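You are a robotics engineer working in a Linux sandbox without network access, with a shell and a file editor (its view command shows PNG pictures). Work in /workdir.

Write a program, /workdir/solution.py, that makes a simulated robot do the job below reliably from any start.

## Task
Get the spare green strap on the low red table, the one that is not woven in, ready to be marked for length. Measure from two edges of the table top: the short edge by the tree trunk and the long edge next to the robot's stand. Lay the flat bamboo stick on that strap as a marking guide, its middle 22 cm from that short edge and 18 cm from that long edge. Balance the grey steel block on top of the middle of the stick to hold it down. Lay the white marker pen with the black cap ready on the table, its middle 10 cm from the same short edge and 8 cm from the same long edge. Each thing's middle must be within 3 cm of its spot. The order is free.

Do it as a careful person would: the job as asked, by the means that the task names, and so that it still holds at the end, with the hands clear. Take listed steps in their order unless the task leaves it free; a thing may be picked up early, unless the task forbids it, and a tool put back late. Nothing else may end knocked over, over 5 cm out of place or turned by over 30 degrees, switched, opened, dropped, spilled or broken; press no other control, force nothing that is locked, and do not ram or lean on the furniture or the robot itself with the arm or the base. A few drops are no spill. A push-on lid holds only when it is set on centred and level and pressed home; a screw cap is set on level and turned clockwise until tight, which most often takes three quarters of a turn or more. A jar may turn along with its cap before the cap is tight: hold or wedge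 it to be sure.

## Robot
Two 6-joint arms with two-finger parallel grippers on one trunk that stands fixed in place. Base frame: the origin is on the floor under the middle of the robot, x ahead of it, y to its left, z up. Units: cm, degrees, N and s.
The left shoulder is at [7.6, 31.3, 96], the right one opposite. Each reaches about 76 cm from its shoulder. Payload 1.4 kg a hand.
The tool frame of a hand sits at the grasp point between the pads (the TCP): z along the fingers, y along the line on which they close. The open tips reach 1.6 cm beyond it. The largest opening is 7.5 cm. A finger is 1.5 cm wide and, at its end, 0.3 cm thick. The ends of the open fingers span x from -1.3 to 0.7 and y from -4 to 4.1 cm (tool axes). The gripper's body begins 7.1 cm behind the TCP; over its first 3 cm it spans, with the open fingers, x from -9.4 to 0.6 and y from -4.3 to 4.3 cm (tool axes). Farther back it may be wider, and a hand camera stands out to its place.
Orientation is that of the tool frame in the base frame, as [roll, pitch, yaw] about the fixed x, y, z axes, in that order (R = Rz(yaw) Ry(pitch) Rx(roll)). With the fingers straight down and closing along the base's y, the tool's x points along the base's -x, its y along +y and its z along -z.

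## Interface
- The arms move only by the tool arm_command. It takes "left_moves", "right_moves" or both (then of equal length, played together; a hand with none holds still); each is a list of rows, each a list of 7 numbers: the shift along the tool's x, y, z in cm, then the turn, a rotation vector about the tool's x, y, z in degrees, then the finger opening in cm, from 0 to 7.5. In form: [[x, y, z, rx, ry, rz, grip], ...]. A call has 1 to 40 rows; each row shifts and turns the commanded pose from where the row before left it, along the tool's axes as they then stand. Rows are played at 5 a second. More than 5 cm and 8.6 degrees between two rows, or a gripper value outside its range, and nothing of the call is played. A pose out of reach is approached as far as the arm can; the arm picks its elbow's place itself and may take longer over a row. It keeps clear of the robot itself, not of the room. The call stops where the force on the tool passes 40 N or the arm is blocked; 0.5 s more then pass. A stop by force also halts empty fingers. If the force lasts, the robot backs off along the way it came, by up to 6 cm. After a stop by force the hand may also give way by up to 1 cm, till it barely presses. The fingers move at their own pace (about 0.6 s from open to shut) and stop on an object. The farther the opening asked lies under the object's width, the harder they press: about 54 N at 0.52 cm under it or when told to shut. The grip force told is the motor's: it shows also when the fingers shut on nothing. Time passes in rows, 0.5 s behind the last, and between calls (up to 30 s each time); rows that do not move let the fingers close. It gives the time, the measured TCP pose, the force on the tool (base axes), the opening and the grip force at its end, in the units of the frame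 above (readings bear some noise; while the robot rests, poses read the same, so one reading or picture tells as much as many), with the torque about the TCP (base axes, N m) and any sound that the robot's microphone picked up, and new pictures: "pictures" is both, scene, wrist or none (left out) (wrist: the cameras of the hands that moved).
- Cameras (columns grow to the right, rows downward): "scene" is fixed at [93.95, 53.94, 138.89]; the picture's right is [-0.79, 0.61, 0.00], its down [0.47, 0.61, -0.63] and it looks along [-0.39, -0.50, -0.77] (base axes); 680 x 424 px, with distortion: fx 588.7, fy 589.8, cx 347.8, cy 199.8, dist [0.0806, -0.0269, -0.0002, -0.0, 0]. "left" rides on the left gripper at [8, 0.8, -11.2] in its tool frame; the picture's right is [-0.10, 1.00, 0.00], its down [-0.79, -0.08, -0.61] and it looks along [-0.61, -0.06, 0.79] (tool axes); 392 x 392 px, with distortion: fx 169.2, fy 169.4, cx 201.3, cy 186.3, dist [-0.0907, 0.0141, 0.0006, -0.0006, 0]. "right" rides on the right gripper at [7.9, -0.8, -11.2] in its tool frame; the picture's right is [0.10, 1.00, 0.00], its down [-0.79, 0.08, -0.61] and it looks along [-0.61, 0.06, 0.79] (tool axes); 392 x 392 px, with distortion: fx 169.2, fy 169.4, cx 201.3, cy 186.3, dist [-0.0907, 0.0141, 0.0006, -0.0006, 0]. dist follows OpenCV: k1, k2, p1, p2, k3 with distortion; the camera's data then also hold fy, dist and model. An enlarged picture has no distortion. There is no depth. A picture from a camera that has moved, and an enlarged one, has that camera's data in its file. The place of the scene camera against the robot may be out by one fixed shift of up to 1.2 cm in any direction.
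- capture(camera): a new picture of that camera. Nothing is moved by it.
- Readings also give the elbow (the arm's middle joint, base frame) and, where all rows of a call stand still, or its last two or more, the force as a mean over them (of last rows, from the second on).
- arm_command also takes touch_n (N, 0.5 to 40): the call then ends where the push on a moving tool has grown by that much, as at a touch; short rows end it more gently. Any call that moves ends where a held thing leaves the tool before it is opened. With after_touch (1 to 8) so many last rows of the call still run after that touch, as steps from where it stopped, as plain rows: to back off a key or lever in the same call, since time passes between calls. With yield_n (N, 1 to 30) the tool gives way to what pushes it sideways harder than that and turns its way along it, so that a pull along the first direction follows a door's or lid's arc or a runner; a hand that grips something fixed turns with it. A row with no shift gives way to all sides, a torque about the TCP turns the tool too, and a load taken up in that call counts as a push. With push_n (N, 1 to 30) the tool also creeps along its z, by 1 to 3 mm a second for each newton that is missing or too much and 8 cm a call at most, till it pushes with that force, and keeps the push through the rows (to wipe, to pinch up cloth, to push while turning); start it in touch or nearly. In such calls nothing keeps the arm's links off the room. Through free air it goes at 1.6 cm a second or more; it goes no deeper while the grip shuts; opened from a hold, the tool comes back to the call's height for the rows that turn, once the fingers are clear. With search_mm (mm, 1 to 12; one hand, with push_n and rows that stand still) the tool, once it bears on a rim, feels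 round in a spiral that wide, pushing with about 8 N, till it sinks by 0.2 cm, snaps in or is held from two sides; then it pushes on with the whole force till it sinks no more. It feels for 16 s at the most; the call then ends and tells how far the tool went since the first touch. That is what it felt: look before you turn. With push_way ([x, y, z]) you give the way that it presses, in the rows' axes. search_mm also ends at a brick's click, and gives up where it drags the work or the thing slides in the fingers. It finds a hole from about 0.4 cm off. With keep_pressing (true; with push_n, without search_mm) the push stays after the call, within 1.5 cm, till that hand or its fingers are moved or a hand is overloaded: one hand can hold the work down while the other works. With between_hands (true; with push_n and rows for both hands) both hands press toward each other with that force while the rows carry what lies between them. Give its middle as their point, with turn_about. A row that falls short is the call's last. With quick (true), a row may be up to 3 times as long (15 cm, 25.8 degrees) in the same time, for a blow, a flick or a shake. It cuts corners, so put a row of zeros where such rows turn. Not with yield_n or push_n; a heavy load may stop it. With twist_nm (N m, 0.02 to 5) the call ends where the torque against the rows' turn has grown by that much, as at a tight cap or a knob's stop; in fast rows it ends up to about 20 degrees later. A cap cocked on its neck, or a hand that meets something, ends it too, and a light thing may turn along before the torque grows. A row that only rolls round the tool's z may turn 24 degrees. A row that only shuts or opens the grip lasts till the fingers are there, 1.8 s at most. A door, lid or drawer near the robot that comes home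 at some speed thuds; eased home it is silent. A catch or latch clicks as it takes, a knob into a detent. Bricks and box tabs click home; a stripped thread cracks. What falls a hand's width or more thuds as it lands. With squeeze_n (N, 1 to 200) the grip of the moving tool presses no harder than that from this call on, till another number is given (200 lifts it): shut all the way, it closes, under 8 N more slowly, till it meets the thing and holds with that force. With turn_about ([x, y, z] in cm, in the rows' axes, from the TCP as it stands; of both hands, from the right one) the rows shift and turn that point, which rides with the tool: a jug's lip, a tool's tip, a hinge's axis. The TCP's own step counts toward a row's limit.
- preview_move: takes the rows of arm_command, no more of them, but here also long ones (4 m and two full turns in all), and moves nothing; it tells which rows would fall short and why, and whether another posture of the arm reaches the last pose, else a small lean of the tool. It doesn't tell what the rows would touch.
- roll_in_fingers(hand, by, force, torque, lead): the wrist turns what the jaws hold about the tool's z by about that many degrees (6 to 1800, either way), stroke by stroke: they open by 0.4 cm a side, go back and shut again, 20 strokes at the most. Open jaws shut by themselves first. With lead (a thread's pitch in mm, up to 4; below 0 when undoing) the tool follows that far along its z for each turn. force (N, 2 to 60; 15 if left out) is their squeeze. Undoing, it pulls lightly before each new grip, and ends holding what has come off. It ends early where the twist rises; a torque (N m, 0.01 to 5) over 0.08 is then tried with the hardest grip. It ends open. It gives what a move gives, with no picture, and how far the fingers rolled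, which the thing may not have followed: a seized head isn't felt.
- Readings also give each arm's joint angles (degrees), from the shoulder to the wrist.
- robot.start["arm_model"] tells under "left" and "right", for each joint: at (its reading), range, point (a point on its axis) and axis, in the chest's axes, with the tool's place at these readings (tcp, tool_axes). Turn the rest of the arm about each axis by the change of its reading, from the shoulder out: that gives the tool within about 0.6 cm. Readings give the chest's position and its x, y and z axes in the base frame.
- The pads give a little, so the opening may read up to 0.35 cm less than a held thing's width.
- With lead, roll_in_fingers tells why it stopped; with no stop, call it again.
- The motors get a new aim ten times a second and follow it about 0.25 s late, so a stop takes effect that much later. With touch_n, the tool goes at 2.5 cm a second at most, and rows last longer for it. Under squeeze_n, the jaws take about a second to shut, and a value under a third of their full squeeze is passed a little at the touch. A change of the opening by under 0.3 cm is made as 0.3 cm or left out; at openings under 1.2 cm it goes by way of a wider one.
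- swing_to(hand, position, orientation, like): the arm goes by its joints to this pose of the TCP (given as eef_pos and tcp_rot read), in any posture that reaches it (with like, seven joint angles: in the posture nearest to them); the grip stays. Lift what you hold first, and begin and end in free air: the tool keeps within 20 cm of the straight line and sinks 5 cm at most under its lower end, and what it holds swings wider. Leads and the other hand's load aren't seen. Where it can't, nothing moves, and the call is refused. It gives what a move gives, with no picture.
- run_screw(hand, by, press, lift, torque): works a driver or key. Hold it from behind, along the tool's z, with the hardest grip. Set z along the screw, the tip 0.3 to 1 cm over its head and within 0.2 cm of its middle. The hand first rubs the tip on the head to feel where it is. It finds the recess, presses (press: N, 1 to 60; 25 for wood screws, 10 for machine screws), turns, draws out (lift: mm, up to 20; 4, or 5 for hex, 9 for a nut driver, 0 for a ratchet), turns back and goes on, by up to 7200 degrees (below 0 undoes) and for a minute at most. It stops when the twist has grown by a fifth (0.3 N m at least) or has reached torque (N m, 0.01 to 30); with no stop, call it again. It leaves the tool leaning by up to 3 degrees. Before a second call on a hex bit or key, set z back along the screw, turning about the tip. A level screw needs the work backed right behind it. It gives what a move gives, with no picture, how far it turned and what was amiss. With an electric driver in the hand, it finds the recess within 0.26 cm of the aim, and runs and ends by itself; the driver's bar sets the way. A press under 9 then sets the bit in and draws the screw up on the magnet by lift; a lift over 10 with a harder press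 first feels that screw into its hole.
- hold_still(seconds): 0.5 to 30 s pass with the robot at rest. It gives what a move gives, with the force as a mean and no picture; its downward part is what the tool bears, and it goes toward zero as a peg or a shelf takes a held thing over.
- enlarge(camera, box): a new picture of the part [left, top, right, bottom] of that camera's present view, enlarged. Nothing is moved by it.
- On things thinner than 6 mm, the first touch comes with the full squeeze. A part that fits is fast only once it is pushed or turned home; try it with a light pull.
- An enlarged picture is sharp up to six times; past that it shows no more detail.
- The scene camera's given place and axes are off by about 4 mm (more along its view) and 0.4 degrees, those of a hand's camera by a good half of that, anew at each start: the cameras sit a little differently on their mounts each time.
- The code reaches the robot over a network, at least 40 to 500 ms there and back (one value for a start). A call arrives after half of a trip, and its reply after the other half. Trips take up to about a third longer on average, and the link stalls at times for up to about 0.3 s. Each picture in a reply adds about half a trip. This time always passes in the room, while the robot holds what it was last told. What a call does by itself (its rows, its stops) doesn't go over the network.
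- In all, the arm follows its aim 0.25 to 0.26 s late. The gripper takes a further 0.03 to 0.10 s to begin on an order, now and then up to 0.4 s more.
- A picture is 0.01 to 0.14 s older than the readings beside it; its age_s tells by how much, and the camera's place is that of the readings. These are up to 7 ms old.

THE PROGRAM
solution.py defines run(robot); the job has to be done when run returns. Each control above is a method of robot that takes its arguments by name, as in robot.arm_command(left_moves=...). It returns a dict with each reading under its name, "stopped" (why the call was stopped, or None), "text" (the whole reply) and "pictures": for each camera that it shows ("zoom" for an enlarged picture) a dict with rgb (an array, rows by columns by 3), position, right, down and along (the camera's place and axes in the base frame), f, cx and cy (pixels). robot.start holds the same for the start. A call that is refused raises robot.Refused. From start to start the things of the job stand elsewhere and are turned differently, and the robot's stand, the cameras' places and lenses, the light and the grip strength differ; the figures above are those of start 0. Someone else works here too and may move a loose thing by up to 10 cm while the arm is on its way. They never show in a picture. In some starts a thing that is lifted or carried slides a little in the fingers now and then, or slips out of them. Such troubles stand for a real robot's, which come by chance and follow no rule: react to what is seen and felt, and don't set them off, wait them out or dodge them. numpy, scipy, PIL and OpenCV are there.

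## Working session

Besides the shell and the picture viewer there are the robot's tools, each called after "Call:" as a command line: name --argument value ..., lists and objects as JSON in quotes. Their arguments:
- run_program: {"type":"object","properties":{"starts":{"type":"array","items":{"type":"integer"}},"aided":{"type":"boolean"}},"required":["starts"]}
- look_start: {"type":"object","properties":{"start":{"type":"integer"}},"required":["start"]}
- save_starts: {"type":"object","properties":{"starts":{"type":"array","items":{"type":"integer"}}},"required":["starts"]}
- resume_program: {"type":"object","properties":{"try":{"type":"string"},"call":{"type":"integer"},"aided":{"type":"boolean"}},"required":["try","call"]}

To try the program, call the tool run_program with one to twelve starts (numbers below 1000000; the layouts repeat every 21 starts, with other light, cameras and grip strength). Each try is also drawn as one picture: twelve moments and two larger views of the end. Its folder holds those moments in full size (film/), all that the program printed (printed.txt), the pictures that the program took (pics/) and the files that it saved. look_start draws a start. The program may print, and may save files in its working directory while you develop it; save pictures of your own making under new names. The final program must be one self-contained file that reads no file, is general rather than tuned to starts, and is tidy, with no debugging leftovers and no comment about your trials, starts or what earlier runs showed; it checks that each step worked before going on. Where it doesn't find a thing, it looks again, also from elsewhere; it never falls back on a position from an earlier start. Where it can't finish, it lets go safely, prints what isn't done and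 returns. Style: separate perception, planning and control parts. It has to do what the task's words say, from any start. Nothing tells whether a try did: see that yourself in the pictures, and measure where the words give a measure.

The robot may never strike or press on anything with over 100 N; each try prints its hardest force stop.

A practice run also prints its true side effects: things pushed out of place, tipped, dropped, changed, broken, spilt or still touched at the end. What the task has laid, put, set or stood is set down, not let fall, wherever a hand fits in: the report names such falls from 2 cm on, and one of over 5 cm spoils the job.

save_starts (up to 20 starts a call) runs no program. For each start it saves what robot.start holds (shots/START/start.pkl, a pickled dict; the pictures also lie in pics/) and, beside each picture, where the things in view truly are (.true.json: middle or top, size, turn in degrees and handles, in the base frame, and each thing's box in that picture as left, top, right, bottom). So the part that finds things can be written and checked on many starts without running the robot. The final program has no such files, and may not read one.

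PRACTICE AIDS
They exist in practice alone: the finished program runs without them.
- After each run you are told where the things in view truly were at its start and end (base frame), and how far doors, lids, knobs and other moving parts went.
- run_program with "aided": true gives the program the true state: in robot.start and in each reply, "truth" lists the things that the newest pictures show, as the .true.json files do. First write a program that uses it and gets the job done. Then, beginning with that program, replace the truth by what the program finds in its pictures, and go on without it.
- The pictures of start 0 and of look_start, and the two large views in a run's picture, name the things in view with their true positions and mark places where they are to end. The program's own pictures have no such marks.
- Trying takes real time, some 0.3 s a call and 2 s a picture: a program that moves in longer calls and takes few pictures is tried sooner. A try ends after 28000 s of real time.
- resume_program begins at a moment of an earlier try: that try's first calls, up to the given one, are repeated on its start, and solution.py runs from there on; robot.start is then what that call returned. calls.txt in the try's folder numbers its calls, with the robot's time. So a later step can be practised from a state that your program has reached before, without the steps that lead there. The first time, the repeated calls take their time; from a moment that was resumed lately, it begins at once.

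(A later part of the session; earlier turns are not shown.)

View /workdir/dev/w.png

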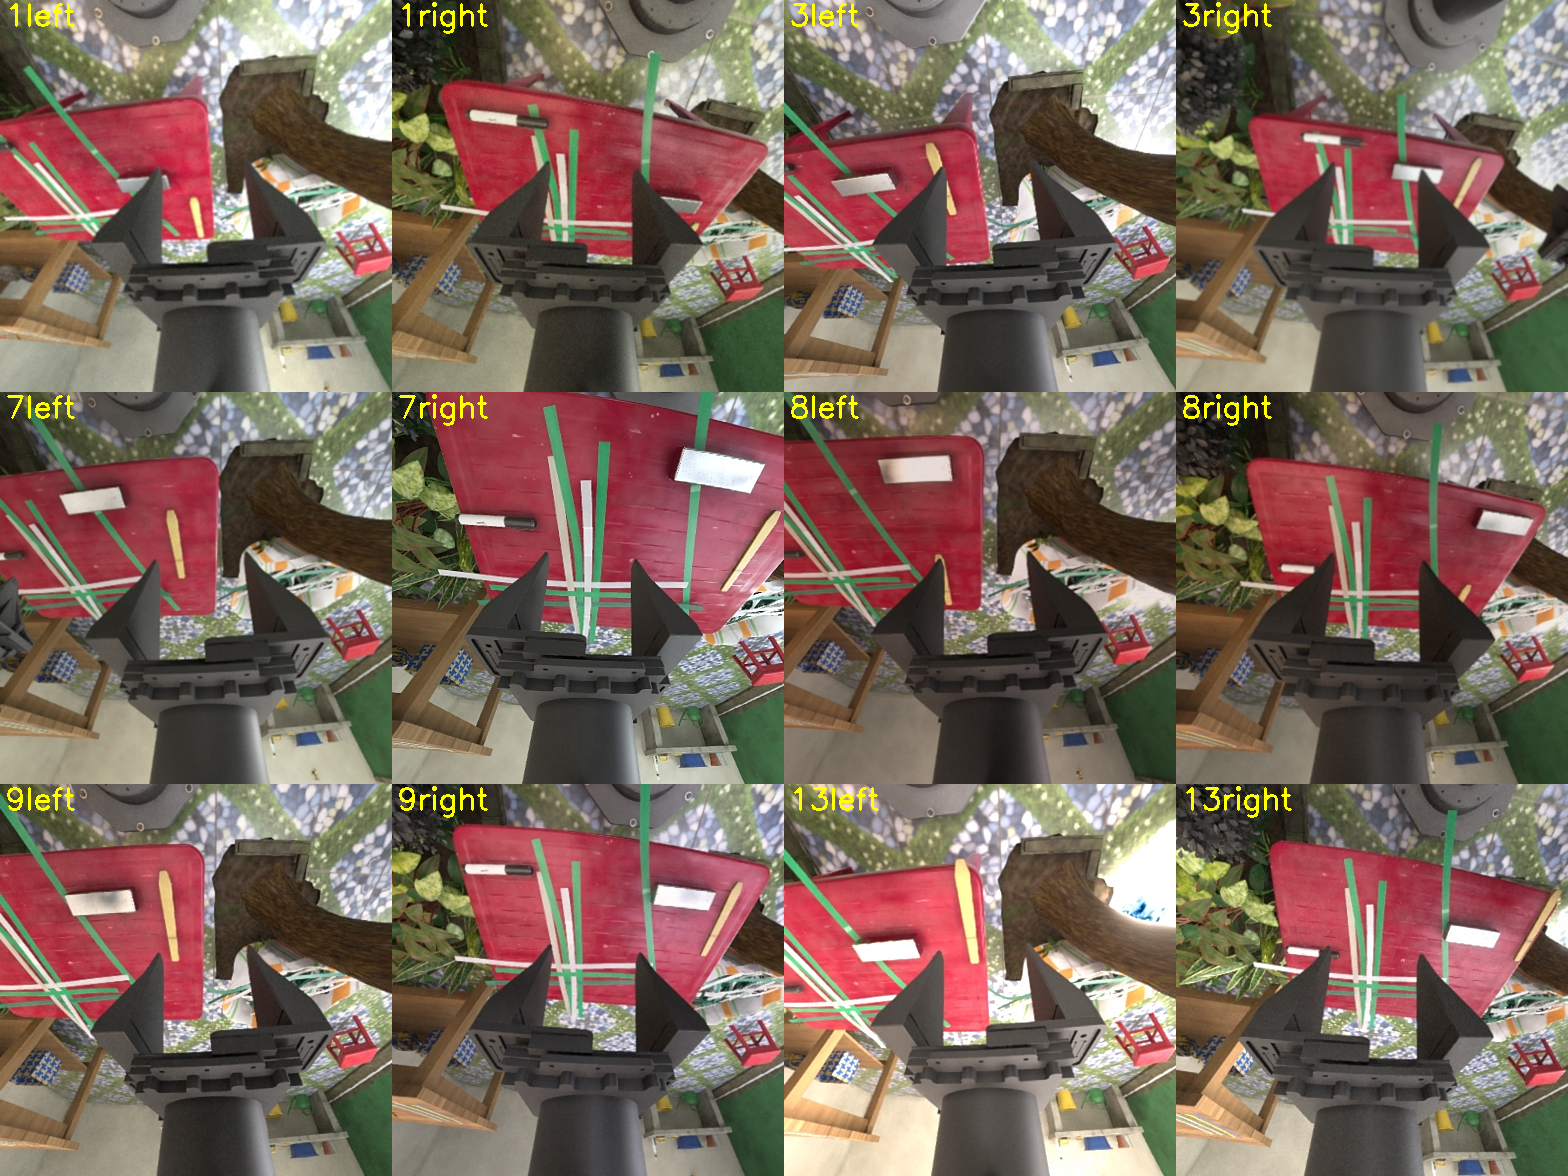

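```bash
cd /workdir; cat > dev/kin0.py <<'E'
import pickle, numpy as np
from scipy.spatial.transform import Rotation as Rot
np.set_printoptions(precision=2,suppress=True,linewidth=200)
def fk_all(m,q):
    T=np.eye(4); Ts=[]
    for p,a,q0,qi in zip(m['point'],m['axis'],m['at'],q):
        a=np.array(a,float); p=np.array(p,float)
        M=np.eye(4)
        if np.linalg.norm(a)>0:
            R=Rot.from_rotvec(a/np.linalg.norm(a)*np.radians(qi-q0)).as_matrix()
            M[:3,:3]=R; M[:3,3]=p-R@p
        Ts.append(T.copy()); T=T@M
    E=np.eye(4); E[:3,:3]=np.array(m['tool_axes']).T; E[:3,3]=m['tcp']
    return T@E,Ts
for s in range(0,8):
    d=pickle.load(open(f'shots/{s}/start.pkl','rb'))
    for h in ('left','right'):
        R=Rot.from_euler('xyz',d[h+'_tcp_rot'],degrees=True).as_matrix()
        p=d['pictures'][h]
        print(s,h,R.T@(p['position']-np.array(d[h+'_eef_pos'])), np.round(R.T@p['along'],3).tolist(), np.round(R.T@p['right'],3).tolist())
        if s<2:
            m=d['arm_model'][h]
            q=[0,90,0,90,0,90,0]
            T,Ts=fk_all(m,q)
            print(T)
            for t,pp,a in zip(Ts,m['point'],m['axis']): print('   ',t[:3,:3]@pp+t[:3,3],t[:3,:3]@a)
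E
python3 dev/kin0.py
```

```text
0 left [  7.84   0.73 -11.21] [-0.61, -0.06, 0.79] [-0.098, 0.995, 0.0]
[[ -1.    -0.     0.    36.01]
 [ -0.     1.     0.    30.01]
 [ -0.     0.    -1.   -48.53]
 [  0.     0.     0.     1.  ]]
    [ 6.   30.   -4.09] [ 0.  0. -1.]
    [ 8. 30.  0.] [-0.  1.  0.]
    [ 8. 30.  0.] [0. 0. 0.]
    [34.4 30.  -0. ] [-0.  1. -0.]
    [ 40.4  30.  -24.5] [-0.  1. -0.]
    [ 44.36  30.   -31.9 ] [1. 0. 0.]
    [ 40.4   30.   -35.43] [-0. -0.  1.]
0 right [  7.86  -0.81 -11.16] [-0.609, 0.059, 0.791] [0.097, 0.995, 0.0]
[[ -1.     0.     0.    36.  ]
 [ -0.     1.    -0.   -30.  ]
 [ -0.    -0.    -1.   -48.53]
 [  0.     0.     0.     1.  ]]
    [  6.   -30.    -4.09] [0. 0. 1.]
    [  8. -30.  -0.] [-0.  1.  0.]
    [  8. -30.  -0.] [0. 0. 0.]
    [ 34.4 -30.    0. ] [-0.  1. -0.]
    [ 40.4  -30.   -24.51] [-0.  1.  0.]
    [ 44.35 -30.   -31.9 ] [-1. -0. -0.]
    [ 40.39 -30.   -35.44] [ 0. -0. -1.]
1 left [  7.88   0.82 -11.22] [-0.61, -0.059, 0.79] [-0.097, 0.995, -0.0]
[[ -1.     0.    -0.    36.  ]
 [  0.     1.    -0.    30.  ]
 [  0.    -0.    -1.   -48.53]
 [  0.     0.     0.     1.  ]]
    [ 6.   30.   -4.09] [ 0.  0. -1.]
    [ 8. 30.  0.] [-0.  1.  0.]
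    [ 8. 30.  0.] [0. 0. 0.]
    [34.4 30.  -0. ] [-0.  1. -0.]
    [ 40.4   29.99 -24.5 ] [-0.  1. -0.]
    [ 44.35  30.   -31.9 ] [1. 0. 0.]
    [ 40.4   30.   -35.43] [0. 0. 1.]
1 right [  7.88  -0.74 -11.18] [-0.61, 0.06, 0.79] [0.099, 0.995, 0.001]
[[ -1.    -0.     0.    36.  ]
 [  0.     1.     0.   -30.  ]
 [ -0.     0.    -1.   -48.52]
 [  0.     0.     0.     1.  ]]
    [  6.   -30.    -4.09] [0. 0. 1.]
    [  8. -30.  -0.] [-0.  1.  0.]
    [  8. -30.  -0.] [0. 0. 0.]
    [ 34.4  -30.     0.01] [-0.  1. -0.]
    [ 40.4 -30.  -24.5] [-0.  1.  0.]
    [ 44.35 -30.   -31.89] [-1. -0. -0.]
    [ 40.41 -29.99 -35.43] [ 0.  0. -1.]
2 left [  8.01   0.77 -11.21] [-0.608, -0.059, 0.792] [-0.097, 0.995, -0.0]
2 right [  7.97  -0.76 -11.22] [-0.608, 0.06, 0.792] [0.098, 0.995, -0.0]
3 left [  8.06   0.8  -11.21] [-0.608, -0.061, 0.792] [-0.099, 0.995, 0.0]
3 right [  8.    -0.78 -11.2 ] [-0.609, 0.059, 0.791] [0.097, 0.995, 0.0]
4 left [  7.9    0.83 -11.2 ] [-0.609, -0.061, 0.791] [-0.099, 0.995, 0.0]
4 right [  7.9   -0.77 -11.15] [-0.609, 0.06, 0.791] [0.096, 0.995, -0.001]
5 left [  7.93   0.94 -11.21] [-0.608, -0.059, 0.791] [-0.097, 0.995, -0.001]
5 right [  7.94  -0.69 -11.16] [-0.608, 0.061, 0.792] [0.099, 0.995, -0.0]
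6 left [  7.87   0.79 -11.21] [-0.608, -0.059, 0.791] [-0.098, 0.995, -0.001]
6 right [  7.92  -0.75 -11.18] [-0.608, 0.059, 0.791] [0.097, 0.995, -0.0]
7 left [  7.94   0.69 -11.24] [-0.609, -0.061, 0.791] [-0.099, 0.995, 0.001]
7 right [  7.98  -0.79 -11.16] [-0.609, 0.059, 0.791] [0.097, 0.995, 0.001]
```

```bash
cd /workdir; cat > solution.py <<'E'
import pickle, numpy as np
from scipy.spatial.transform import Rotation as Rot
np.set_printoptions(precision=2,suppress=True,linewidth=200)
LOG=[]
def ori(head,tilt):
    return (Rot.from_euler('z',head,degrees=True)*Rot.from_euler('y',-tilt,degrees=True)).as_matrix()@np.diag([-1.,1,-1])
def rows_between(p0,R0,p1,R1,g,step=3.5,turn=7):
    rv=Rot.from_matrix(R0.T@R1).as_rotvec(degrees=True)
    n=max(1,int(np.ceil(max(np.linalg.norm(p1-p0)/step,np.linalg.norm(rv)/turn))))
    rows=[];R=R0
    for i in range(n):
        rows.append([*(R.T@(p1-p0)/n),*(rv/n),g]); R=R@Rot.from_rotvec(rv/n,degrees=True).as_matrix()
    return [[float(x) for x in r] for r in rows]
def run(robot):
    st=robot.start
    cmd={h:(np.array(st[h+'_eef_pos']),Rot.from_euler('xyz',st[h+'_tcp_rot'],degrees=True).as_matrix()) for h in ('left','right')}
    T={t['name']:t for t in st['truth']['things']} if isinstance(st['truth'],dict) else {t['name']:t for t in st['truth']}
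    print(type(st['truth']), list(T))
    def go(h,p,R,g=7.5,**k):
        p=np.array(p,float)
        r=robot.arm_command(**{h+'_moves':rows_between(*cmd[h],p,R,g)},**k)
        cmd[h]=(p,R); show(h,r); return r
    def show(h,r):
        p,R=cmd[h]
        Rm=Rot.from_euler('xyz',r[h+'_tcp_rot'],degrees=True).as_matrix()
        print(r['time_s'],h,'cmd',p,'err',np.array(r[h+'_eef_pos'])-p,'rot',Rot.from_matrix(Rm@R.T).as_rotvec(degrees=True),'F',r[h+'_ft_force'],'g',r[h+'_grip_width'],r[h+'_grip_force'],r['stopped'],r[h+'_joint angles'])
        LOG.append((h,p,R,r))
    def zoom(cam,box):
        r=robot.enlarge(camera=cam,box=box); LOG.append(('zoom',cam,box,r)); 
        z=r['pictures']['zoom']; print('zoom',r['time_s'],{a:(b if a!='rgb' else b.shape) for a,b in z.items()}); return r
    for n in ['bamboo packing stick','steel weight','marker pen']:
        b=T[n]['box']; print(n,T[n])
    r=zoom('scene',[280,150,450,320])
    print(r['text'])
    zoom('scene',[0,0,680,424])
    zoom('right',[100,100,300,300])
    for i in range(3):
        r=robot.arm_command(right_moves=[[0,0,0,0,0,0,7.5]]); show('right',r)
    print(r['text'])
    c=np.array(T['steel weight']['centre']); s=np.array(T['bamboo packing stick']['centre']);pen=np.array(T['marker pen']['centre'])
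    go('right',[40,-25,72],ori(0,0),pictures='wrist')
    go('right',[pen[0],pen[1],62],ori(90,0),pictures='wrist')
    go('right',[51,-3,64],ori(20,25),pictures='both')
    for i in range(2):
        r=robot.arm_command(right_moves=[[0,0,0,0,0,0,7.5]]); show('right',r)
    go('right',[51,-3,60],ori(20,25),pictures='wrist')
    go('right',[51,-3,64],ori(20,25),pictures='wrist')
    go('right',[c[0],c[1],62],ori(90,15),pictures='both')
    go('right',[35,-25,75],ori(20,10),pictures='wrist')
    go('left',[35,20,72],ori(0,0),pictures='wrist')
    go('left',[s[0]-6,s[1],62],ori(0,25),pictures='both')
    go('left',[s[0]-6,s[1],57],ori(0,25),pictures='wrist')
    r=go('left',[s[0]-6,s[1],52],ori(0,25),g=5,pictures='both',touch_n=6)
    print(r['text'])
    for i in range(2):
        r=robot.arm_command(left_moves=[[0,0,0,0,0,0,5]]); show('left',r)
    r=robot.preview_move(left_moves=[[0,0,30,0,0,0,5]]); print(r)
    go('left',[s[0]-6,s[1],62],ori(0,25),pictures='wrist')
    pickle.dump(LOG,open('log.pkl','wb'))
E
```

```text
(no output)
```

Call:
run_program --starts '[1]' --aided true

```text
start 1: the program crashed; ended at 0 s after 0 calls; force stops 0; side effects: none; picture: runs/003_start1/film.png
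truly, at the start (base frame, cm): bamboo packing stick middle [65.9, 11.4, 52.3], turned 180.0 degrees; red table top top [55.0, -15.0, 52.0], turned 88.0 degrees; steel weight middle [50.0, 0.8, 53.3], turned 90.0 degrees; marker pen middle [37.0, -33.9, 52.9], turned 90.0 degrees; spare strap on the red table middle [49.5, -5.3, 52.1], its own corners [[36.2, -10.7, 52.0], [60.9, -2.4, 52.1], [73.4, 4.6, 52.3], [24.5, -11.7, 52.4]], 100% lying open; low table middle [55.0, -15.0, 26.0], turned 88.0 degrees; second long strap on the red table middle [58.7, -25.8, 52.1], its own corners [[34.4, -30.6, 52.0], [83.4, -24.1, 52.3], [78.7, -22.9, 52.1], [50.7, -25.5, 52.1]], 100% lying open; fourth long strap on the red table middle [61.1, -21.6, 52.1], its own corners [[37.5, -23.4, 52.1], [84.8, -21.4, 51.9], [84.8, -19.9, 51.9], [37.4, -21.9, 52.1]], 100% lying open; far cross strap on the red table middle [61.8, -28.8, 52.2], its own corners [[63.4, -41.5, 52.0], [62.4, -18.7, 52.2], [59.2, -2.0, 52.2], [60.7, -55.6, 52.7]], 100% lying open; first long strap on the red table middle [62.6, -27.0, 52.1], its own corners [[39.7, -30.3, 52.0], [85.7, -25.3, 51.5], [85.6, -23.8, 51.5], [39.5, -28.8, 52.0]], 100% lying open; third long strap on the red table middle [64.2, -23.4, 52.6], its own corners [[42.4, -25.6, 52.7], [86.2, -23.8, 52.8], [76.5, -22.0, 52.8], [49.3, -23.3, 52.7]], 100% lying open; middle cross strap on the red table middle [64.8, -25.7, 52.1], its own corners [[65.9, -45.3, 52.1], [64.8, -6.1, 52.3], [63.4, -6.1, 52.3], [64.4, -45.3, 52.1]], 100% lying open; near cross strap on the red table middle [68.0, -22.9, 52.3], its own corners [[70.5, -41.7, 52.1], [67.1, -3.3, 52.2], [64.2, 3.2, 54.1], [69.1, -49.5, 52.9]], 100% lying open
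truly, at the end (base frame, cm): bamboo packing stick middle [65.9, 11.4, 52.3], turned 180.0 degrees; red table top top [55.0, -15.0, 52.0], turned 88.0 degrees; steel weight middle [50.0, 0.8, 53.3], turned 90.0 degrees; marker pen middle [37.0, -33.9, 52.9], turned 90.0 degrees; spare strap on the red table middle [49.5, -5.3, 52.1], its own corners [[36.2, -10.7, 52.0], [60.9, -2.4, 52.1], [73.4, 4.6, 52.3], [24.5, -11.7, 52.4]], 100% lying open; low table middle [55.0, -15.0, 26.0], turned 88.0 degrees; second long strap on the red table middle [58.7, -25.8, 52.1], its own corners [[34.4, -30.6, 52.0], [83.4, -24.1, 52.3], [78.7, -22.9, 52.1], [50.7, -25.5, 52.1]], 100% lying open; fourth long strap on the red table middle [61.1, -21.6, 52.1], its own corners [[37.5, -23.4, 52.1], [84.8, -21.4, 51.9], [84.8, -19.9, 51.9], [37.4, -21.9, 52.1]], 100% lying open; far cross strap on the red table middle [61.8, -28.8, 52.2], its own corners [[63.4, -41.5, 52.0], [62.4, -18.7, 52.2], [59.2, -2.0, 52.2], [60.7, -55.6, 52.7]], 100% lying open; first long strap on the red table middle [62.6, -27.0, 52.1], its own corners [[39.7, -30.3, 52.0], [85.7, -25.3, 51.5], [85.6, -23.8, 51.5], [39.5, -28.8, 52.0]], 100% lying open; third long strap on the red table middle [64.2, -23.4, 52.6], its own corners [[42.4, -25.6, 52.7], [86.2, -23.8, 52.8], [76.5, -22.0, 52.8], [49.3, -23.3, 52.7]], 100% lying open; middle cross strap on the red table middle [64.8, -25.7, 52.1], its own corners [[65.9, -45.3, 52.1], [64.8, -6.1, 52.3], [63.4, -6.1, 52.3], [64.4, -45.3, 52.1]], 100% lying open; near cross strap on the red table middle [68.0, -22.9, 52.3], its own corners [[70.5, -41.7, 52.1], [67.1, -3.3, 52.2], [64.2, 3.2, 54.1], [69.1, -49.5, 52.9]], 100% lying open
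<class 'list'> ['bamboo packing stick', 'red table top', 'steel weight', 'marker pen', 'spare strap on the red table', 'low table', 'second long strap on the red table', 'fourth long strap on the red table', 'far cross strap on the red table', 'first long strap on the red table', 'third long strap on the red table', 'middle cross strap on the red table', 'near cross strap on the red table']
Traceback (most recent call last):
  File "solution.py", line 32, in run
    b=T[n]['box']; print(n,T[n])
      ~~~~^^^^^^^
KeyError: 'box'
```

```bash
cd /workdir; sed -i "s/b=T\[n\]\['box'\]; print(n,T\[n\])/pass/; s/    print(type(st.*//" solution.py
```

```text
(no output)
```

Call:
run_program --starts '[1]' --aided true

```text
start 1: the program crashed; ended at 0 s after 1 calls; force stops 0; side effects: none; picture: runs/004_start1/film.png
truly, at the start (base frame, cm): bamboo packing stick middle [65.9, 11.4, 52.3], turned 180.0 degrees; red table top top [55.0, -15.0, 52.0], turned 88.0 degrees; steel weight middle [50.0, 0.8, 53.3], turned 90.0 degrees; marker pen middle [37.0, -33.9, 52.9], turned 90.0 degrees; spare strap on the red table middle [49.5, -5.3, 52.1], its own corners [[36.2, -10.7, 52.0], [60.9, -2.4, 52.1], [73.4, 4.6, 52.3], [24.5, -11.7, 52.4]], 100% lying open; low table middle [55.0, -15.0, 26.0], turned 88.0 degrees; second long strap on the red table middle [58.7, -25.8, 52.1], its own corners [[34.4, -30.6, 52.0], [83.4, -24.1, 52.3], [78.7, -22.9, 52.1], [50.7, -25.5, 52.1]], 100% lying open; fourth long strap on the red table middle [61.1, -21.6, 52.1], its own corners [[37.5, -23.4, 52.1], [84.8, -21.4, 51.9], [84.8, -19.9, 51.9], [37.4, -21.9, 52.1]], 100% lying open; far cross strap on the red table middle [61.8, -28.8, 52.2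], its own corners [[63.4, -41.5, 52.0], [62.4, -18.7, 52.2], [59.2, -2.0, 52.2], [60.7, -55.6, 52.7]], 100% lying open; first long strap on the red table middle [62.6, -27.0, 52.1], its own corners [[39.7, -30.3, 52.0], [85.7, -25.3, 51.5], [85.6, -23.8, 51.5], [39.5, -28.8, 52.0]], 100% lying open; third long strap on the red table middle [64.2, -23.4, 52.6], its own corners [[42.4, -25.6, 52.7], [86.2, -23.8, 52.8], [76.5, -22.0, 52.8], [49.3, -23.3, 52.7]], 100% lying open; middle cross strap on the red table middle [64.8, -25.7, 52.1], its own corners [[65.9, -45.3, 52.1], [64.8, -6.1, 52.3], [63.4, -6.1, 52.3], [64.4, -45.3, 52.1]], 100% lying open; near cross strap on the red table middle [68.0, -22.9, 52.3], its own corners [[70.5, -41.7, 52.1], [67.1, -3.3, 52.2], [64.2, 3.2, 54.1], [69.1, -49.5, 52.9]], 100% lying open
truly, at the end (base frame, cm): bamboo packing stick middle [65.9, 11.4, 52.3], turned 180.0 degrees; red table top top [55.0, -15.0, 52.0], turned 88.0 degrees; steel weight middle [50.0, 0.8, 53.3], turned 90.0 degrees; marker pen middle [37.0, -33.9, 52.9], turned 90.0 degrees; spare strap on the red table middle [49.5, -5.3, 52.1], its own corners [[36.2, -10.7, 52.0], [60.9, -2.4, 52.1], [73.4, 4.6, 52.3], [24.5, -11.7, 52.4]], 100% lying open; low table middle [55.0, -15.0, 26.0], turned 88.0 degrees; second long strap on the red table middle [58.7, -25.8, 52.1], its own corners [[34.4, -30.6, 52.0], [83.4, -24.1, 52.3], [78.7, -22.9, 52.1], [50.7, -25.5, 52.1]], 100% lying open; fourth long strap on the red table middle [61.1, -21.6, 52.1], its own corners [[37.5, -23.4, 52.1], [84.8, -21.4, 51.9], [84.8, -19.9, 51.9], [37.4, -21.9, 52.1]], 100% lying open; far cross strap on the red table middle [61.8, -28.8, 52.2], its own corners [[63.4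, -41.5, 52.0], [62.4, -18.7, 52.2], [59.2, -2.0, 52.2], [60.7, -55.6, 52.7]], 100% lying open; first long strap on the red table middle [62.6, -27.0, 52.1], its own corners [[39.7, -30.3, 52.0], [85.7, -25.3, 51.5], [85.6, -23.8, 51.5], [39.5, -28.8, 52.0]], 100% lying open; third long strap on the red table middle [64.2, -23.4, 52.6], its own corners [[42.4, -25.6, 52.7], [86.2, -23.8, 52.8], [76.5, -22.0, 52.8], [49.3, -23.3, 52.7]], 100% lying open; middle cross strap on the red table middle [64.8, -25.7, 52.1], its own corners [[65.9, -45.3, 52.1], [64.8, -6.1, 52.3], [63.4, -6.1, 52.3], [64.4, -45.3, 52.1]], 100% lying open; near cross strap on the red table middle [68.0, -22.9, 52.3], its own corners [[70.5, -41.7, 52.1], [67.1, -3.3, 52.2], [64.2, 3.2, 54.1], [69.1, -49.5, 52.9]], 100% lying open
Traceback (most recent call last):
  File "solution.py", line 33, in run
    r=zoom('scene',[280,150,450,320])
  File "solution.py", line 30, in zoom
    z=r['pictures']['zoom']; print('zoom',r['time_s'],{a:(b if a!='rgb' else b.shape) for a,b in z.items()}); return r
                                          ~^^^^^^^^^^
KeyError: 'time_s'
```

```bash
cd /workdir; sed -i "s/print('zoom',r\['time_s'\],/print('zoom',list(r),/" solution.py; sed -i 's/^LOG=\[\]/LOG=[]\nimport builtins\n_f=open("out.txt","w")\ndef print(*a): builtins.print(*a,file=_f,flush=True)/' solution.py
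```

```text
(no output)
```

Call:
run_program --starts '[1]' --aided true

```text
start 1: the program ran to its end; ended at 28 s after 23 calls; force stops 0; side effects: none; picture: runs/005_start1/film.png
truly, at the start (base frame, cm): bamboo packing stick middle [65.9, 11.4, 52.3], turned 180.0 degrees; red table top top [55.0, -15.0, 52.0], turned 88.0 degrees; steel weight middle [50.0, 0.8, 53.3], turned 90.0 degrees; marker pen middle [37.0, -33.9, 52.9], turned 90.0 degrees; spare strap on the red table middle [49.5, -5.3, 52.1], its own corners [[36.2, -10.7, 52.0], [60.9, -2.4, 52.1], [73.4, 4.6, 52.3], [24.5, -11.7, 52.4]], 100% lying open; low table middle [55.0, -15.0, 26.0], turned 88.0 degrees; second long strap on the red table middle [58.7, -25.8, 52.1], its own corners [[34.4, -30.6, 52.0], [83.4, -24.1, 52.3], [78.7, -22.9, 52.1], [50.7, -25.5, 52.1]], 100% lying open; fourth long strap on the red table middle [61.1, -21.6, 52.1], its own corners [[37.5, -23.4, 52.1], [84.8, -21.4, 51.9], [84.8, -19.9, 51.9], [37.4, -21.9, 52.1]], 100% lying open; far cross strap on the red table middle [61.8, -28.8, 52.2], its own corners [[63.4, -41.5, 52.0], [62.4, -18.7, 52.2], [59.2, -2.0, 52.2], [60.7, -55.6, 52.7]], 100% lying open; first long strap on the red table middle [62.6, -27.0, 52.1], its own corners [[39.7, -30.3, 52.0], [85.7, -25.3, 51.5], [85.6, -23.8, 51.5], [39.5, -28.8, 52.0]], 100% lying open; third long strap on the red table middle [64.2, -23.4, 52.6], its own corners [[42.4, -25.6, 52.7], [86.2, -23.8, 52.8], [76.5, -22.0, 52.8], [49.3, -23.3, 52.7]], 100% lying open; middle cross strap on the red table middle [64.8, -25.7, 52.1], its own corners [[65.9, -45.3, 52.1], [64.8, -6.1, 52.3], [63.4, -6.1, 52.3], [64.4, -45.3,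 52.1]], 100% lying open; near cross strap on the red table middle [68.0, -22.9, 52.3], its own corners [[70.5, -41.7, 52.1], [67.1, -3.3, 52.2], [64.2, 3.2, 54.1], [69.1, -49.5, 52.9]], 100% lying open
truly, at the end (base frame, cm): bamboo packing stick middle [65.9, 11.4, 52.3], turned 180.0 degrees; red table top top [55.0, -15.0, 52.0], turned 88.0 degrees; steel weight middle [50.0, 0.8, 53.3], turned 90.0 degrees; marker pen middle [37.0, -33.9, 52.9], turned 90.0 degrees; spare strap on the red table middle [49.5, -5.3, 52.1], its own corners [[36.2, -10.7, 52.0], [60.9, -2.4, 52.1], [73.4, 4.6, 52.3], [24.5, -11.7, 52.4]], 100% lying open; low table middle [55.0, -15.0, 26.0], turned 88.0 degrees; second long strap on the red table middle [58.7, -25.8, 52.1], its own corners [[34.4, -30.6, 52.0], [83.4, -24.1, 52.3], [78.7, -22.9, 52.1], [50.7, -25.5, 52.1]], 100% lying open; fourth long strap on the red table middle [61.1, -21.6, 52.1], its own corners [[37.5, -23.4, 52.1], [84.8, -21.4, 51.9], [84.8, -19.9, 51.9], [37.4, -21.9, 52.1]], 100% lying open; far cross strap on the red table middle [61.8, -28.8, 52.2], its own corners [[63.4, -41.5, 52.0], [62.4, -18.7, 52.2], [59.2, -2.0, 52.2], [60.7, -55.6, 52.7]], 100% lying open; first long strap on the red table middle [62.6, -27.0, 52.1], its own corners [[39.7, -30.3, 52.0], [85.7, -25.3, 51.5], [85.6, -23.8, 51.5], [39.5, -28.8, 52.0]], 100% lying open; third long strap on the red table middle [64.2, -23.4, 52.6], its own corners [[42.4, -25.6, 52.7], [86.2, -23.8, 52.8], [76.5, -22.0, 52.8], [49.3, -23.3, 52.7]], 100% lying open; middle cross strap on the red table middle [64.8, -25.7, 52.1], its own corners [[65.9, -45.3, 52.1], [64.8, -6.1, 52.3], [63.4, -6.1, 52.3], [64.4, -45.3, 52.1]], 100% lying open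; near cross strap on the red table middle [68.0, -22.9, 52.3], its own corners [[70.5, -41.7, 52.1], [67.1, -3.3, 52.2], [64.2, 3.2, 54.1], [69.1, -49.5, 52.9]], 100% lying open
```

```bash
cd /workdir/runs/005_start1; ls . pics film | head -90 | tr '\n' ' '; cat out.txt | cut -c1-330
```

```text
.: calls.txt film film.png log.pkl out.txt pics printed.txt solution.py  film: 00_0s.png 01_7s.png 02_7s.png 03_10s.png 04_10s.png 05_17s.png 06_17s.png 07_23s.png 08_23s.png 09_25s.png 10_25s.png 11_28s.png  pics: 000_left.json 000_left.png 000_right.json 000_right.png 000_scene.json 000_scene.png 001_zoom.json 001_zoom.png 002_zoom.json 002_zoom.png 003_zoom.json 003_zoom.png 007_right.json 007_right.png 008_right.json 008_right.png 010_right.json 010_right.png 010_scene.json 010_scene.png 013_right.json 013_right.png 014_right.json 014_right.png 015_right.json 015_right.png 015_scene.json 015_scene.png 016_right.json 016_right.png 017_left.json 017_left.png 018_left.json 018_left.png 018_scene.json 018_scene.png 019_left.json 019_left.png 020_left.json 020_left.png 020_scene.json 020_scene.png 024_left.json 024_left.png zoom ['stopped', 'text', '2.50 times; it has an f, cx and cy of its own', 'truth', 'pictures'] {'position': array([144.08, -47.72, 130.39]), 'right': array([0.36, 0.93, 0.  ]), 'down': array([ 0.55, -0.21, -0.81]), 'along': array([-0.75,  0.29, -0.59]), 'f': 1472.7, 'cx': 297.0, 'cy': 124.0, 'age_s': 0.084, 'rgb': (423, 680, 3)}
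2.50 times; it has an f, cx and cy of its own
zoom ['stopped', 'text', '1.01 times; it has an f, cx and cy of its own', 'truth', 'pictures'] {'position': array([144.08, -47.72, 130.39]), 'right': array([0.36, 0.93, 0.  ]), 'down': array([ 0.55, -0.21, -0.81]), 'along': array([-0.75,  0.29, -0.59]), 'f': 594.8, 'cx': 347.4, 'cy': 199.7, 'age_s': 0.081, 'rgb': (423, 680, 3)}
zoom ['stopped', 'text', '1.82 times; it has an f, cx and cy of its own', 'truth', 'pictures'] {'position': array([ 26.91, -19.88,  80.83]), 'right': array([-0.1,  1. , -0. ]), 'down': array([0.78, 0.08, 0.62]), 'along': array([ 0.62,  0.06, -0.78]), 'f': 308.1, 'cx': 198.2, 'cy': 167.9, 'age_s': 0.084, 'rgb': (392, 392, 3)}
1.2 right cmd [ 34.92 -19.14  69.75] err [ 0.02 -0.02  0.  ] rot [-0.1 -0.  -0. ] F [-0.7, 1.2, 0.2] g 7.5 0.2 None [18.2, 44.9, 0.0, 114.7, 19.7, 90.4, 18.2]
1.9 right cmd [ 34.92 -19.14  69.75] err [ 0.02 -0.02  0.  ] rot [-0.1 -0.  -0. ] F [-0.2, -0.1, -0.1] g 7.5 0.2 None [18.2, 44.9, 0.0, 114.7, 19.7, 90.4, 18.2]
2.7 right cmd [ 34.92 -19.14  69.75] err [ 0.02 -0.02  0.  ] rot [-0.1 -0.  -0. ] F [-0.5, -0.4, 0.3] g 7.5 0.1 None [18.2, 44.9, 0.0, 114.7, 19.7, 90.4, 18.2]
time_s: 2.7
left_eef_pos: [35.73, 16.74, 72.78]
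left_tcp_rot: [179.5, -0.2, 179.9]
left_ft_force: [-0.4, 0.7, 0.2]
left_mean force: [0.05, 0.14, 0.22]
left_wrist_torque: [0.02, -0.01, 0.03]
left_grip_width: 7.5
left_grip_force: 0.0
left_joint angles: [21.4, 42.5, 0.0, 109.0, 28.8, 90.4, 21.3]
left_elbow: [24.51, 22.71, 115.51]
right_eef_pos: [34.94, -19.16, 69.75]
right_tcp_rot: [-179.8, 0.7, 180.0]
right_ft_force: [-0.5, -0.4, 0.3]
right_mean force: [-0.16, -0.08, 0.26]
right_wrist_torque: [0.02, 0.02, -0.01]
right_grip_width: 7.5
right_grip_force: 0.1
right_joint angles: [18.2, 44.9, 0.0, 114.7, 19.7, 90.4, 18.2]
right_elbow: [25.61, -23.6, 114.71]
right joints allow a turn about the tool's z of: [100.0, -140.0]
chest position: [0.01, 0.02, 95.98]
chest axes: [[1.0, 0.0, 0.0], [0.0, 1.0, 0.0], [0.0, 0.0, 1.0]]
3.9 right cmd [ 40. -25.  72.] err [-0.07  0.18  0.37] rot [-0.4 -0.7 -0. ] F [-4.5, 0.3, 0.9] g 7.5 0.1 None [7.9, 45.4, 0.0, 104.1, 29.8, 90.5, 7.9]
7.2 right cmd [ 37.  -33.9  62. ] err [0.52 0.33 0.31] rot [-0.  -0.5 -0.1] F [1.4, 2.1, 0.0] g 7.5 0.0 None [1.5, 56.7, 0.0, 120.3, 2.4, 90.1, -88.4]
10.1 right cmd [51. -3. 64.] err [0.25 0.01 0.34] rot [ 0.49 -0.57  0.03] F [-6.1, -5.2, 4.4] g 7.5 0.0 None [31.4, 71.8, 0.0, 72.3, 10.6, 94.6, 10.4]
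10.9 right cmd [51. -3. 64.] err [0.25 0.04 0.36] rot [ 0.58 -0.53  0.17] F [-3.7, -3.0, 2.5] g 7.5 0.1 None [31.5, 71.8, 0.0, 72.2, 10.6, 94.6, 10.4]
11.7 right cmd [51. -3. 64.] err [0.25 0.05 0.36] rot [ 0.58 -0.53  0.17] F [-4.5, -2.3, 1.5] g 7.5 0.1 None [31.5, 71.8, 0.0, 72.2, 10.6, 94.6, 10.4]
12.7 right cmd [51. -3. 60.] err [ 0.   -0.09  0.39] rot [0.1  0.25 0.18] F [-5.7, -3.6, 3.7] g 7.5 0.1 None [31.5, 78.7, 0.0, 67.7, 9.2, 94.6, 10.4]
13.7 right cmd [51. -3. 64.] err [-0.1  -0.15 -0.69] rot [-0.09  0.5   0.14] F [5.5, 1.8, -4.8] g 7.5 0.0 None [31.5, 73.5, 0.0, 71.0, 11.3, 94.6, 10.4]
16.5 right cmd [50.   0.8 62. ] err [0.86 0.22 0.76] rot [ 0.7  -1.35 -0.77] F [-6.9, -4.8, 2.9] g 7.5 0.1 None [34.7, 95.4, 0.0, 22.8, 51.4, 78.1, -53.6]
19.4 right cmd [ 35. -25.  75.] err [-0.16  0.1  -0.12] rot [0.  0.  0.7] F [5.0, 0.8, -3.2] g 7.5 0.0 None [10.6, 27.6, 0.0, 129.0, 13.6, 88.3, -10.0]
20.2 left cmd [35. 20. 72.] err [-0.12 -0.14 -0.41] rot [0.4 0.6 0.1] F [4.2, -1.8, -3.5] g 7.5 0.0 None [17.0, 42.1, 0.0, 114.1, 24.4, 90.2, 17.1]
22.8 left cmd [59.9 11.4 62. ] err [ 0.78 -0.14  1.02] rot [-0.72 -0.8   0.26] F [-1.1, 0.9, 2.3] g 7.5 0.1 None [19.8, 88.7, 0.0, 38.3, 28.4, 98.0, 18.6]
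23.9 left cmd [59.9 11.4 57. ] err [-0.4   0.23 -0.18] rot [-0.   1.2  0.2] F [-1.3, -0.1, 1.6] g 7.5 0.1 None [19.9, 104.6, 0.0, 19.4, 33.5, 98.0, 18.5]
24.9 left cmd [59.9 11.4 52. ] err [ 1.56 -0.45  6.17] rot [-1.33 -2.81 -0.07] F [1.3, -0.1, 2.1] g 4.99 0.0 None [19.9, 105.4, 0.0, 15.6, 32.3, 98.0, 18.3]
time_s: 24.9
left_eef_pos: [61.46, 10.95, 58.17]
left_tcp_rot: [-178.5, 27.8, -179.4]
left_ft_force: [1.3, -0.1, 2.1]
left_wrist_torque: [-0.04, -0.06, 0.01]
left_grip_width: 4.99
left_grip_force: 0.0
left_joint angles: [19.9, 105.4, 0.0, 15.6, 32.3, 98.0, 18.3]
left_elbow: [31.8, 20.71, 89.01]
left hand out of reach, approached as far as the arm can: row 1 (row 1: the arm is stretched; short by 1.7 cm and 0.0 degrees)
right_eef_pos: [34.81, -24.92, 74.87]
right_tcp_rot: [180.0, 9.9, -159.3]
right_ft_force: [2.3, 0.6, -2.4]
right_wrist_torque: [0.01, 0.02, 0.05]
right_grip_width: 7.5
right_grip_force: 0.1
right_joint angles: [10.6, 27.6, 0.0, 129.0, 13.6, 88.3, -10.0]
right_elbow: [19.99, -27.39, 119.39]
left joints allow a turn about the tool's z of: [0.0, -100.0]
chest position: [0.01, 0.02, 95.98]
chest axes: [[1.0, 0.0, 0.0], [0.0, 1.0, 0.0], [0.0, 0.0, 1.0]]
25.7 left cmd [59.9 11.4 52. ] err [ 1.4  -0.4   6.03] rot [-1.15 -2.41  0.03] F [0.9, 0.9, 1.5] g 4.99 0.0 None [19.9, 105.4, 0.0, 15.8, 32.5, 98.0, 18.3]
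26.5 left cmd [59.9 11.4 52. ] err [ 1.39 -0.4   6.02] rot [-1.15 -2.41  0.03] F [1.4, -0.9, 1.7] g 4.99 0.1 None [19.9, 105.4, 0.0, 15.8, 32.5, 98.0, 18.3]
{'stopped': None, 'text': 'left hand would fall short: row 1 (row 1: the arm is stretched; short by 29.8 cm and 0.0 degrees; no clear posture reaches the last pose from here)', 'left hand would fall short': 'row 1 (row 1: the arm is stretched; short by 29.8 cm and 0.0 degrees; no clear posture reaches the last pose from here)', 
27.8 left cmd [59.9 11.4 62. ] err [0.2  0.13 4.49] rot [-0.81 -1.2   0.01] F [-0.2, 0.8, 0.0] g 7.5 0.0 None [19.8, 79.4, 0.0, 49.6, 25.9, 97.9, 18.2]
```

View /workdir/runs/005_start1/film.png

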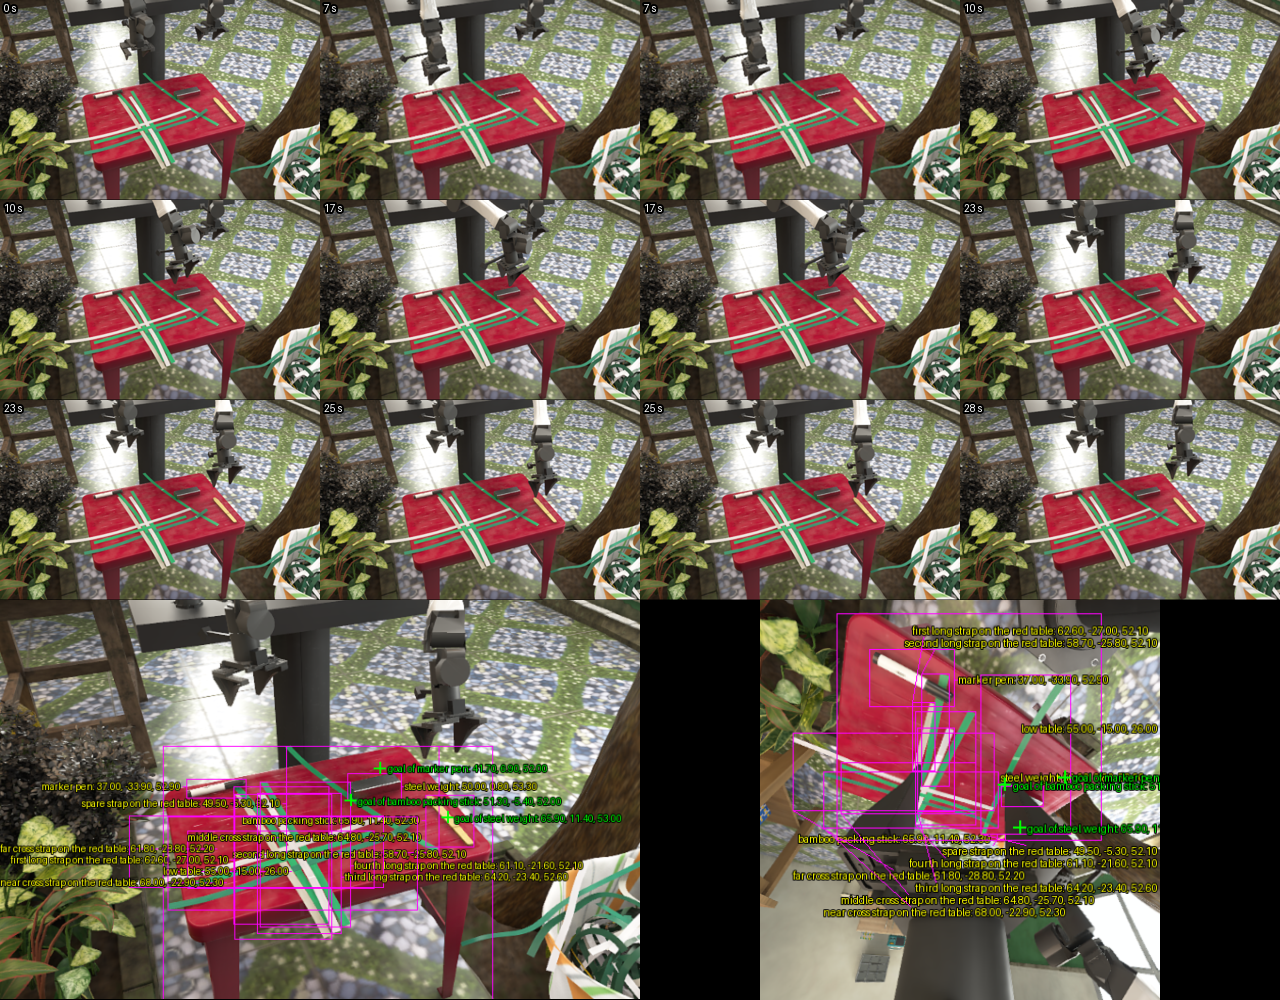

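```bash
cd /workdir/runs/005_start1/pics; python3 -c "
import cv2,numpy as np
a=[cv2.imread(f) for f in ['008_right.png','010_right.png','013_right.png','015_right.png','018_left.png','020_left.png']]
z=cv2.imread('001_zoom.png'); 
top=np.hstack(a[:3]); bot=np.hstack(a[3:]); 
zz=np.zeros((784,680,3),np.uint8); zz[:423]=z
cv2.imwrite('/workdir/dev/w.png',np.hstack([np.vstack([top,bot]),zz]))"
```

```text
(no output)
```

View /workdir/dev/w.png

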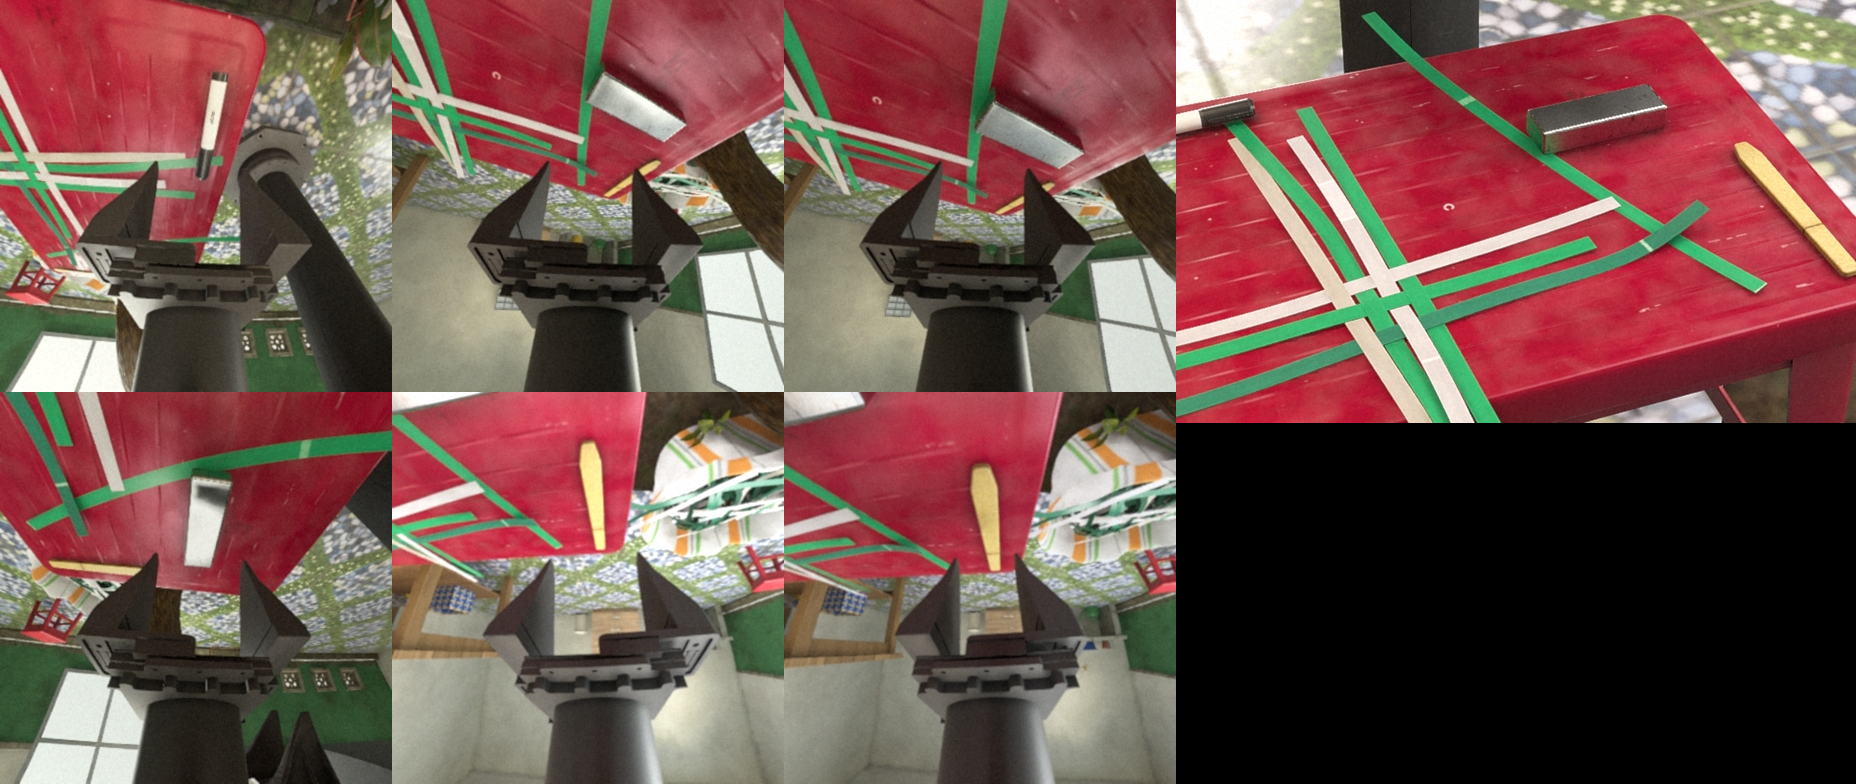

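```bash
cd /workdir; cat > dev/lib.py <<'E'
import pickle, json, numpy as np, cv2
np.set_printoptions(precision=2,suppress=True,linewidth=200)
def load(s):
    d=pickle.load(open(f'/workdir/shots/{s}/start.pkl','rb'))
    T={}
    for c in ['left','right','scene']:
        for t in json.load(open(f'/workdir/shots/{s}/pics/000_{c}.true.json'))['things']: T[t['name']]=t
    return d,T
def proj(p,X):
    R=np.array([p['right'],p['down'],p['along']]); c=(X-p['position'])@R.T
    x=c[...,0]/c[...,2]; y=c[...,1]/c[...,2]
    k=p.get('dist',np.zeros(5)); r2=x*x+y*y; g=1+k[0]*r2+k[1]*r2*r2
    xd=x*g+2*k[2]*x*y+k[3]*(r2+2*x*x); yd=y*g+k[2]*(r2+2*y*y)+2*k[3]*x*y
    return np.stack([p['f']*xd+p['cx'],p.get('fy',p['f'])*yd+p['cy']],-1)
def grid(ims,n):
    while len(ims)%n: ims=ims+[np.zeros_like(ims[0])]
    return np.vstack([np.hstack(ims[i:i+n]) for i in range(0,len(ims),n)])
E
cat > dev/ortho.py <<'E'
from lib import *
ims=[]
for s in [0,1,3,7,19,23,27,29,33,34,35,38]:
    d,T=load(s); t=T['red table top']; a=np.radians(t['yaw']-90)
    U,V=np.meshgrid(np.arange(-40,40,.2),np.arange(-30,30,.2))
    X=np.stack([t['top'][0]+V*np.cos(a)-U*np.sin(a),t['top'][1]+V*np.sin(a)+U*np.cos(a),52+0*U],-1)
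    p=d['pictures']['scene']; uv=proj(p,X).astype(np.float32)
    im=cv2.remap(p['rgb'],uv[...,0],uv[...,1],cv2.INTER_LINEAR)[:,:,::-1].copy()
    cv2.rectangle(im,(int(8.5*5),40),(int(71.5*5),260),(255,255,0),1)
    cv2.putText(im,str(s),(5,25),0,1,(0,255,255),2); ims.append(im)
cv2.imwrite('/workdir/dev/w.png',grid(ims,4))
E
cd dev; python3 ortho.py
```

```text
(no output)
```

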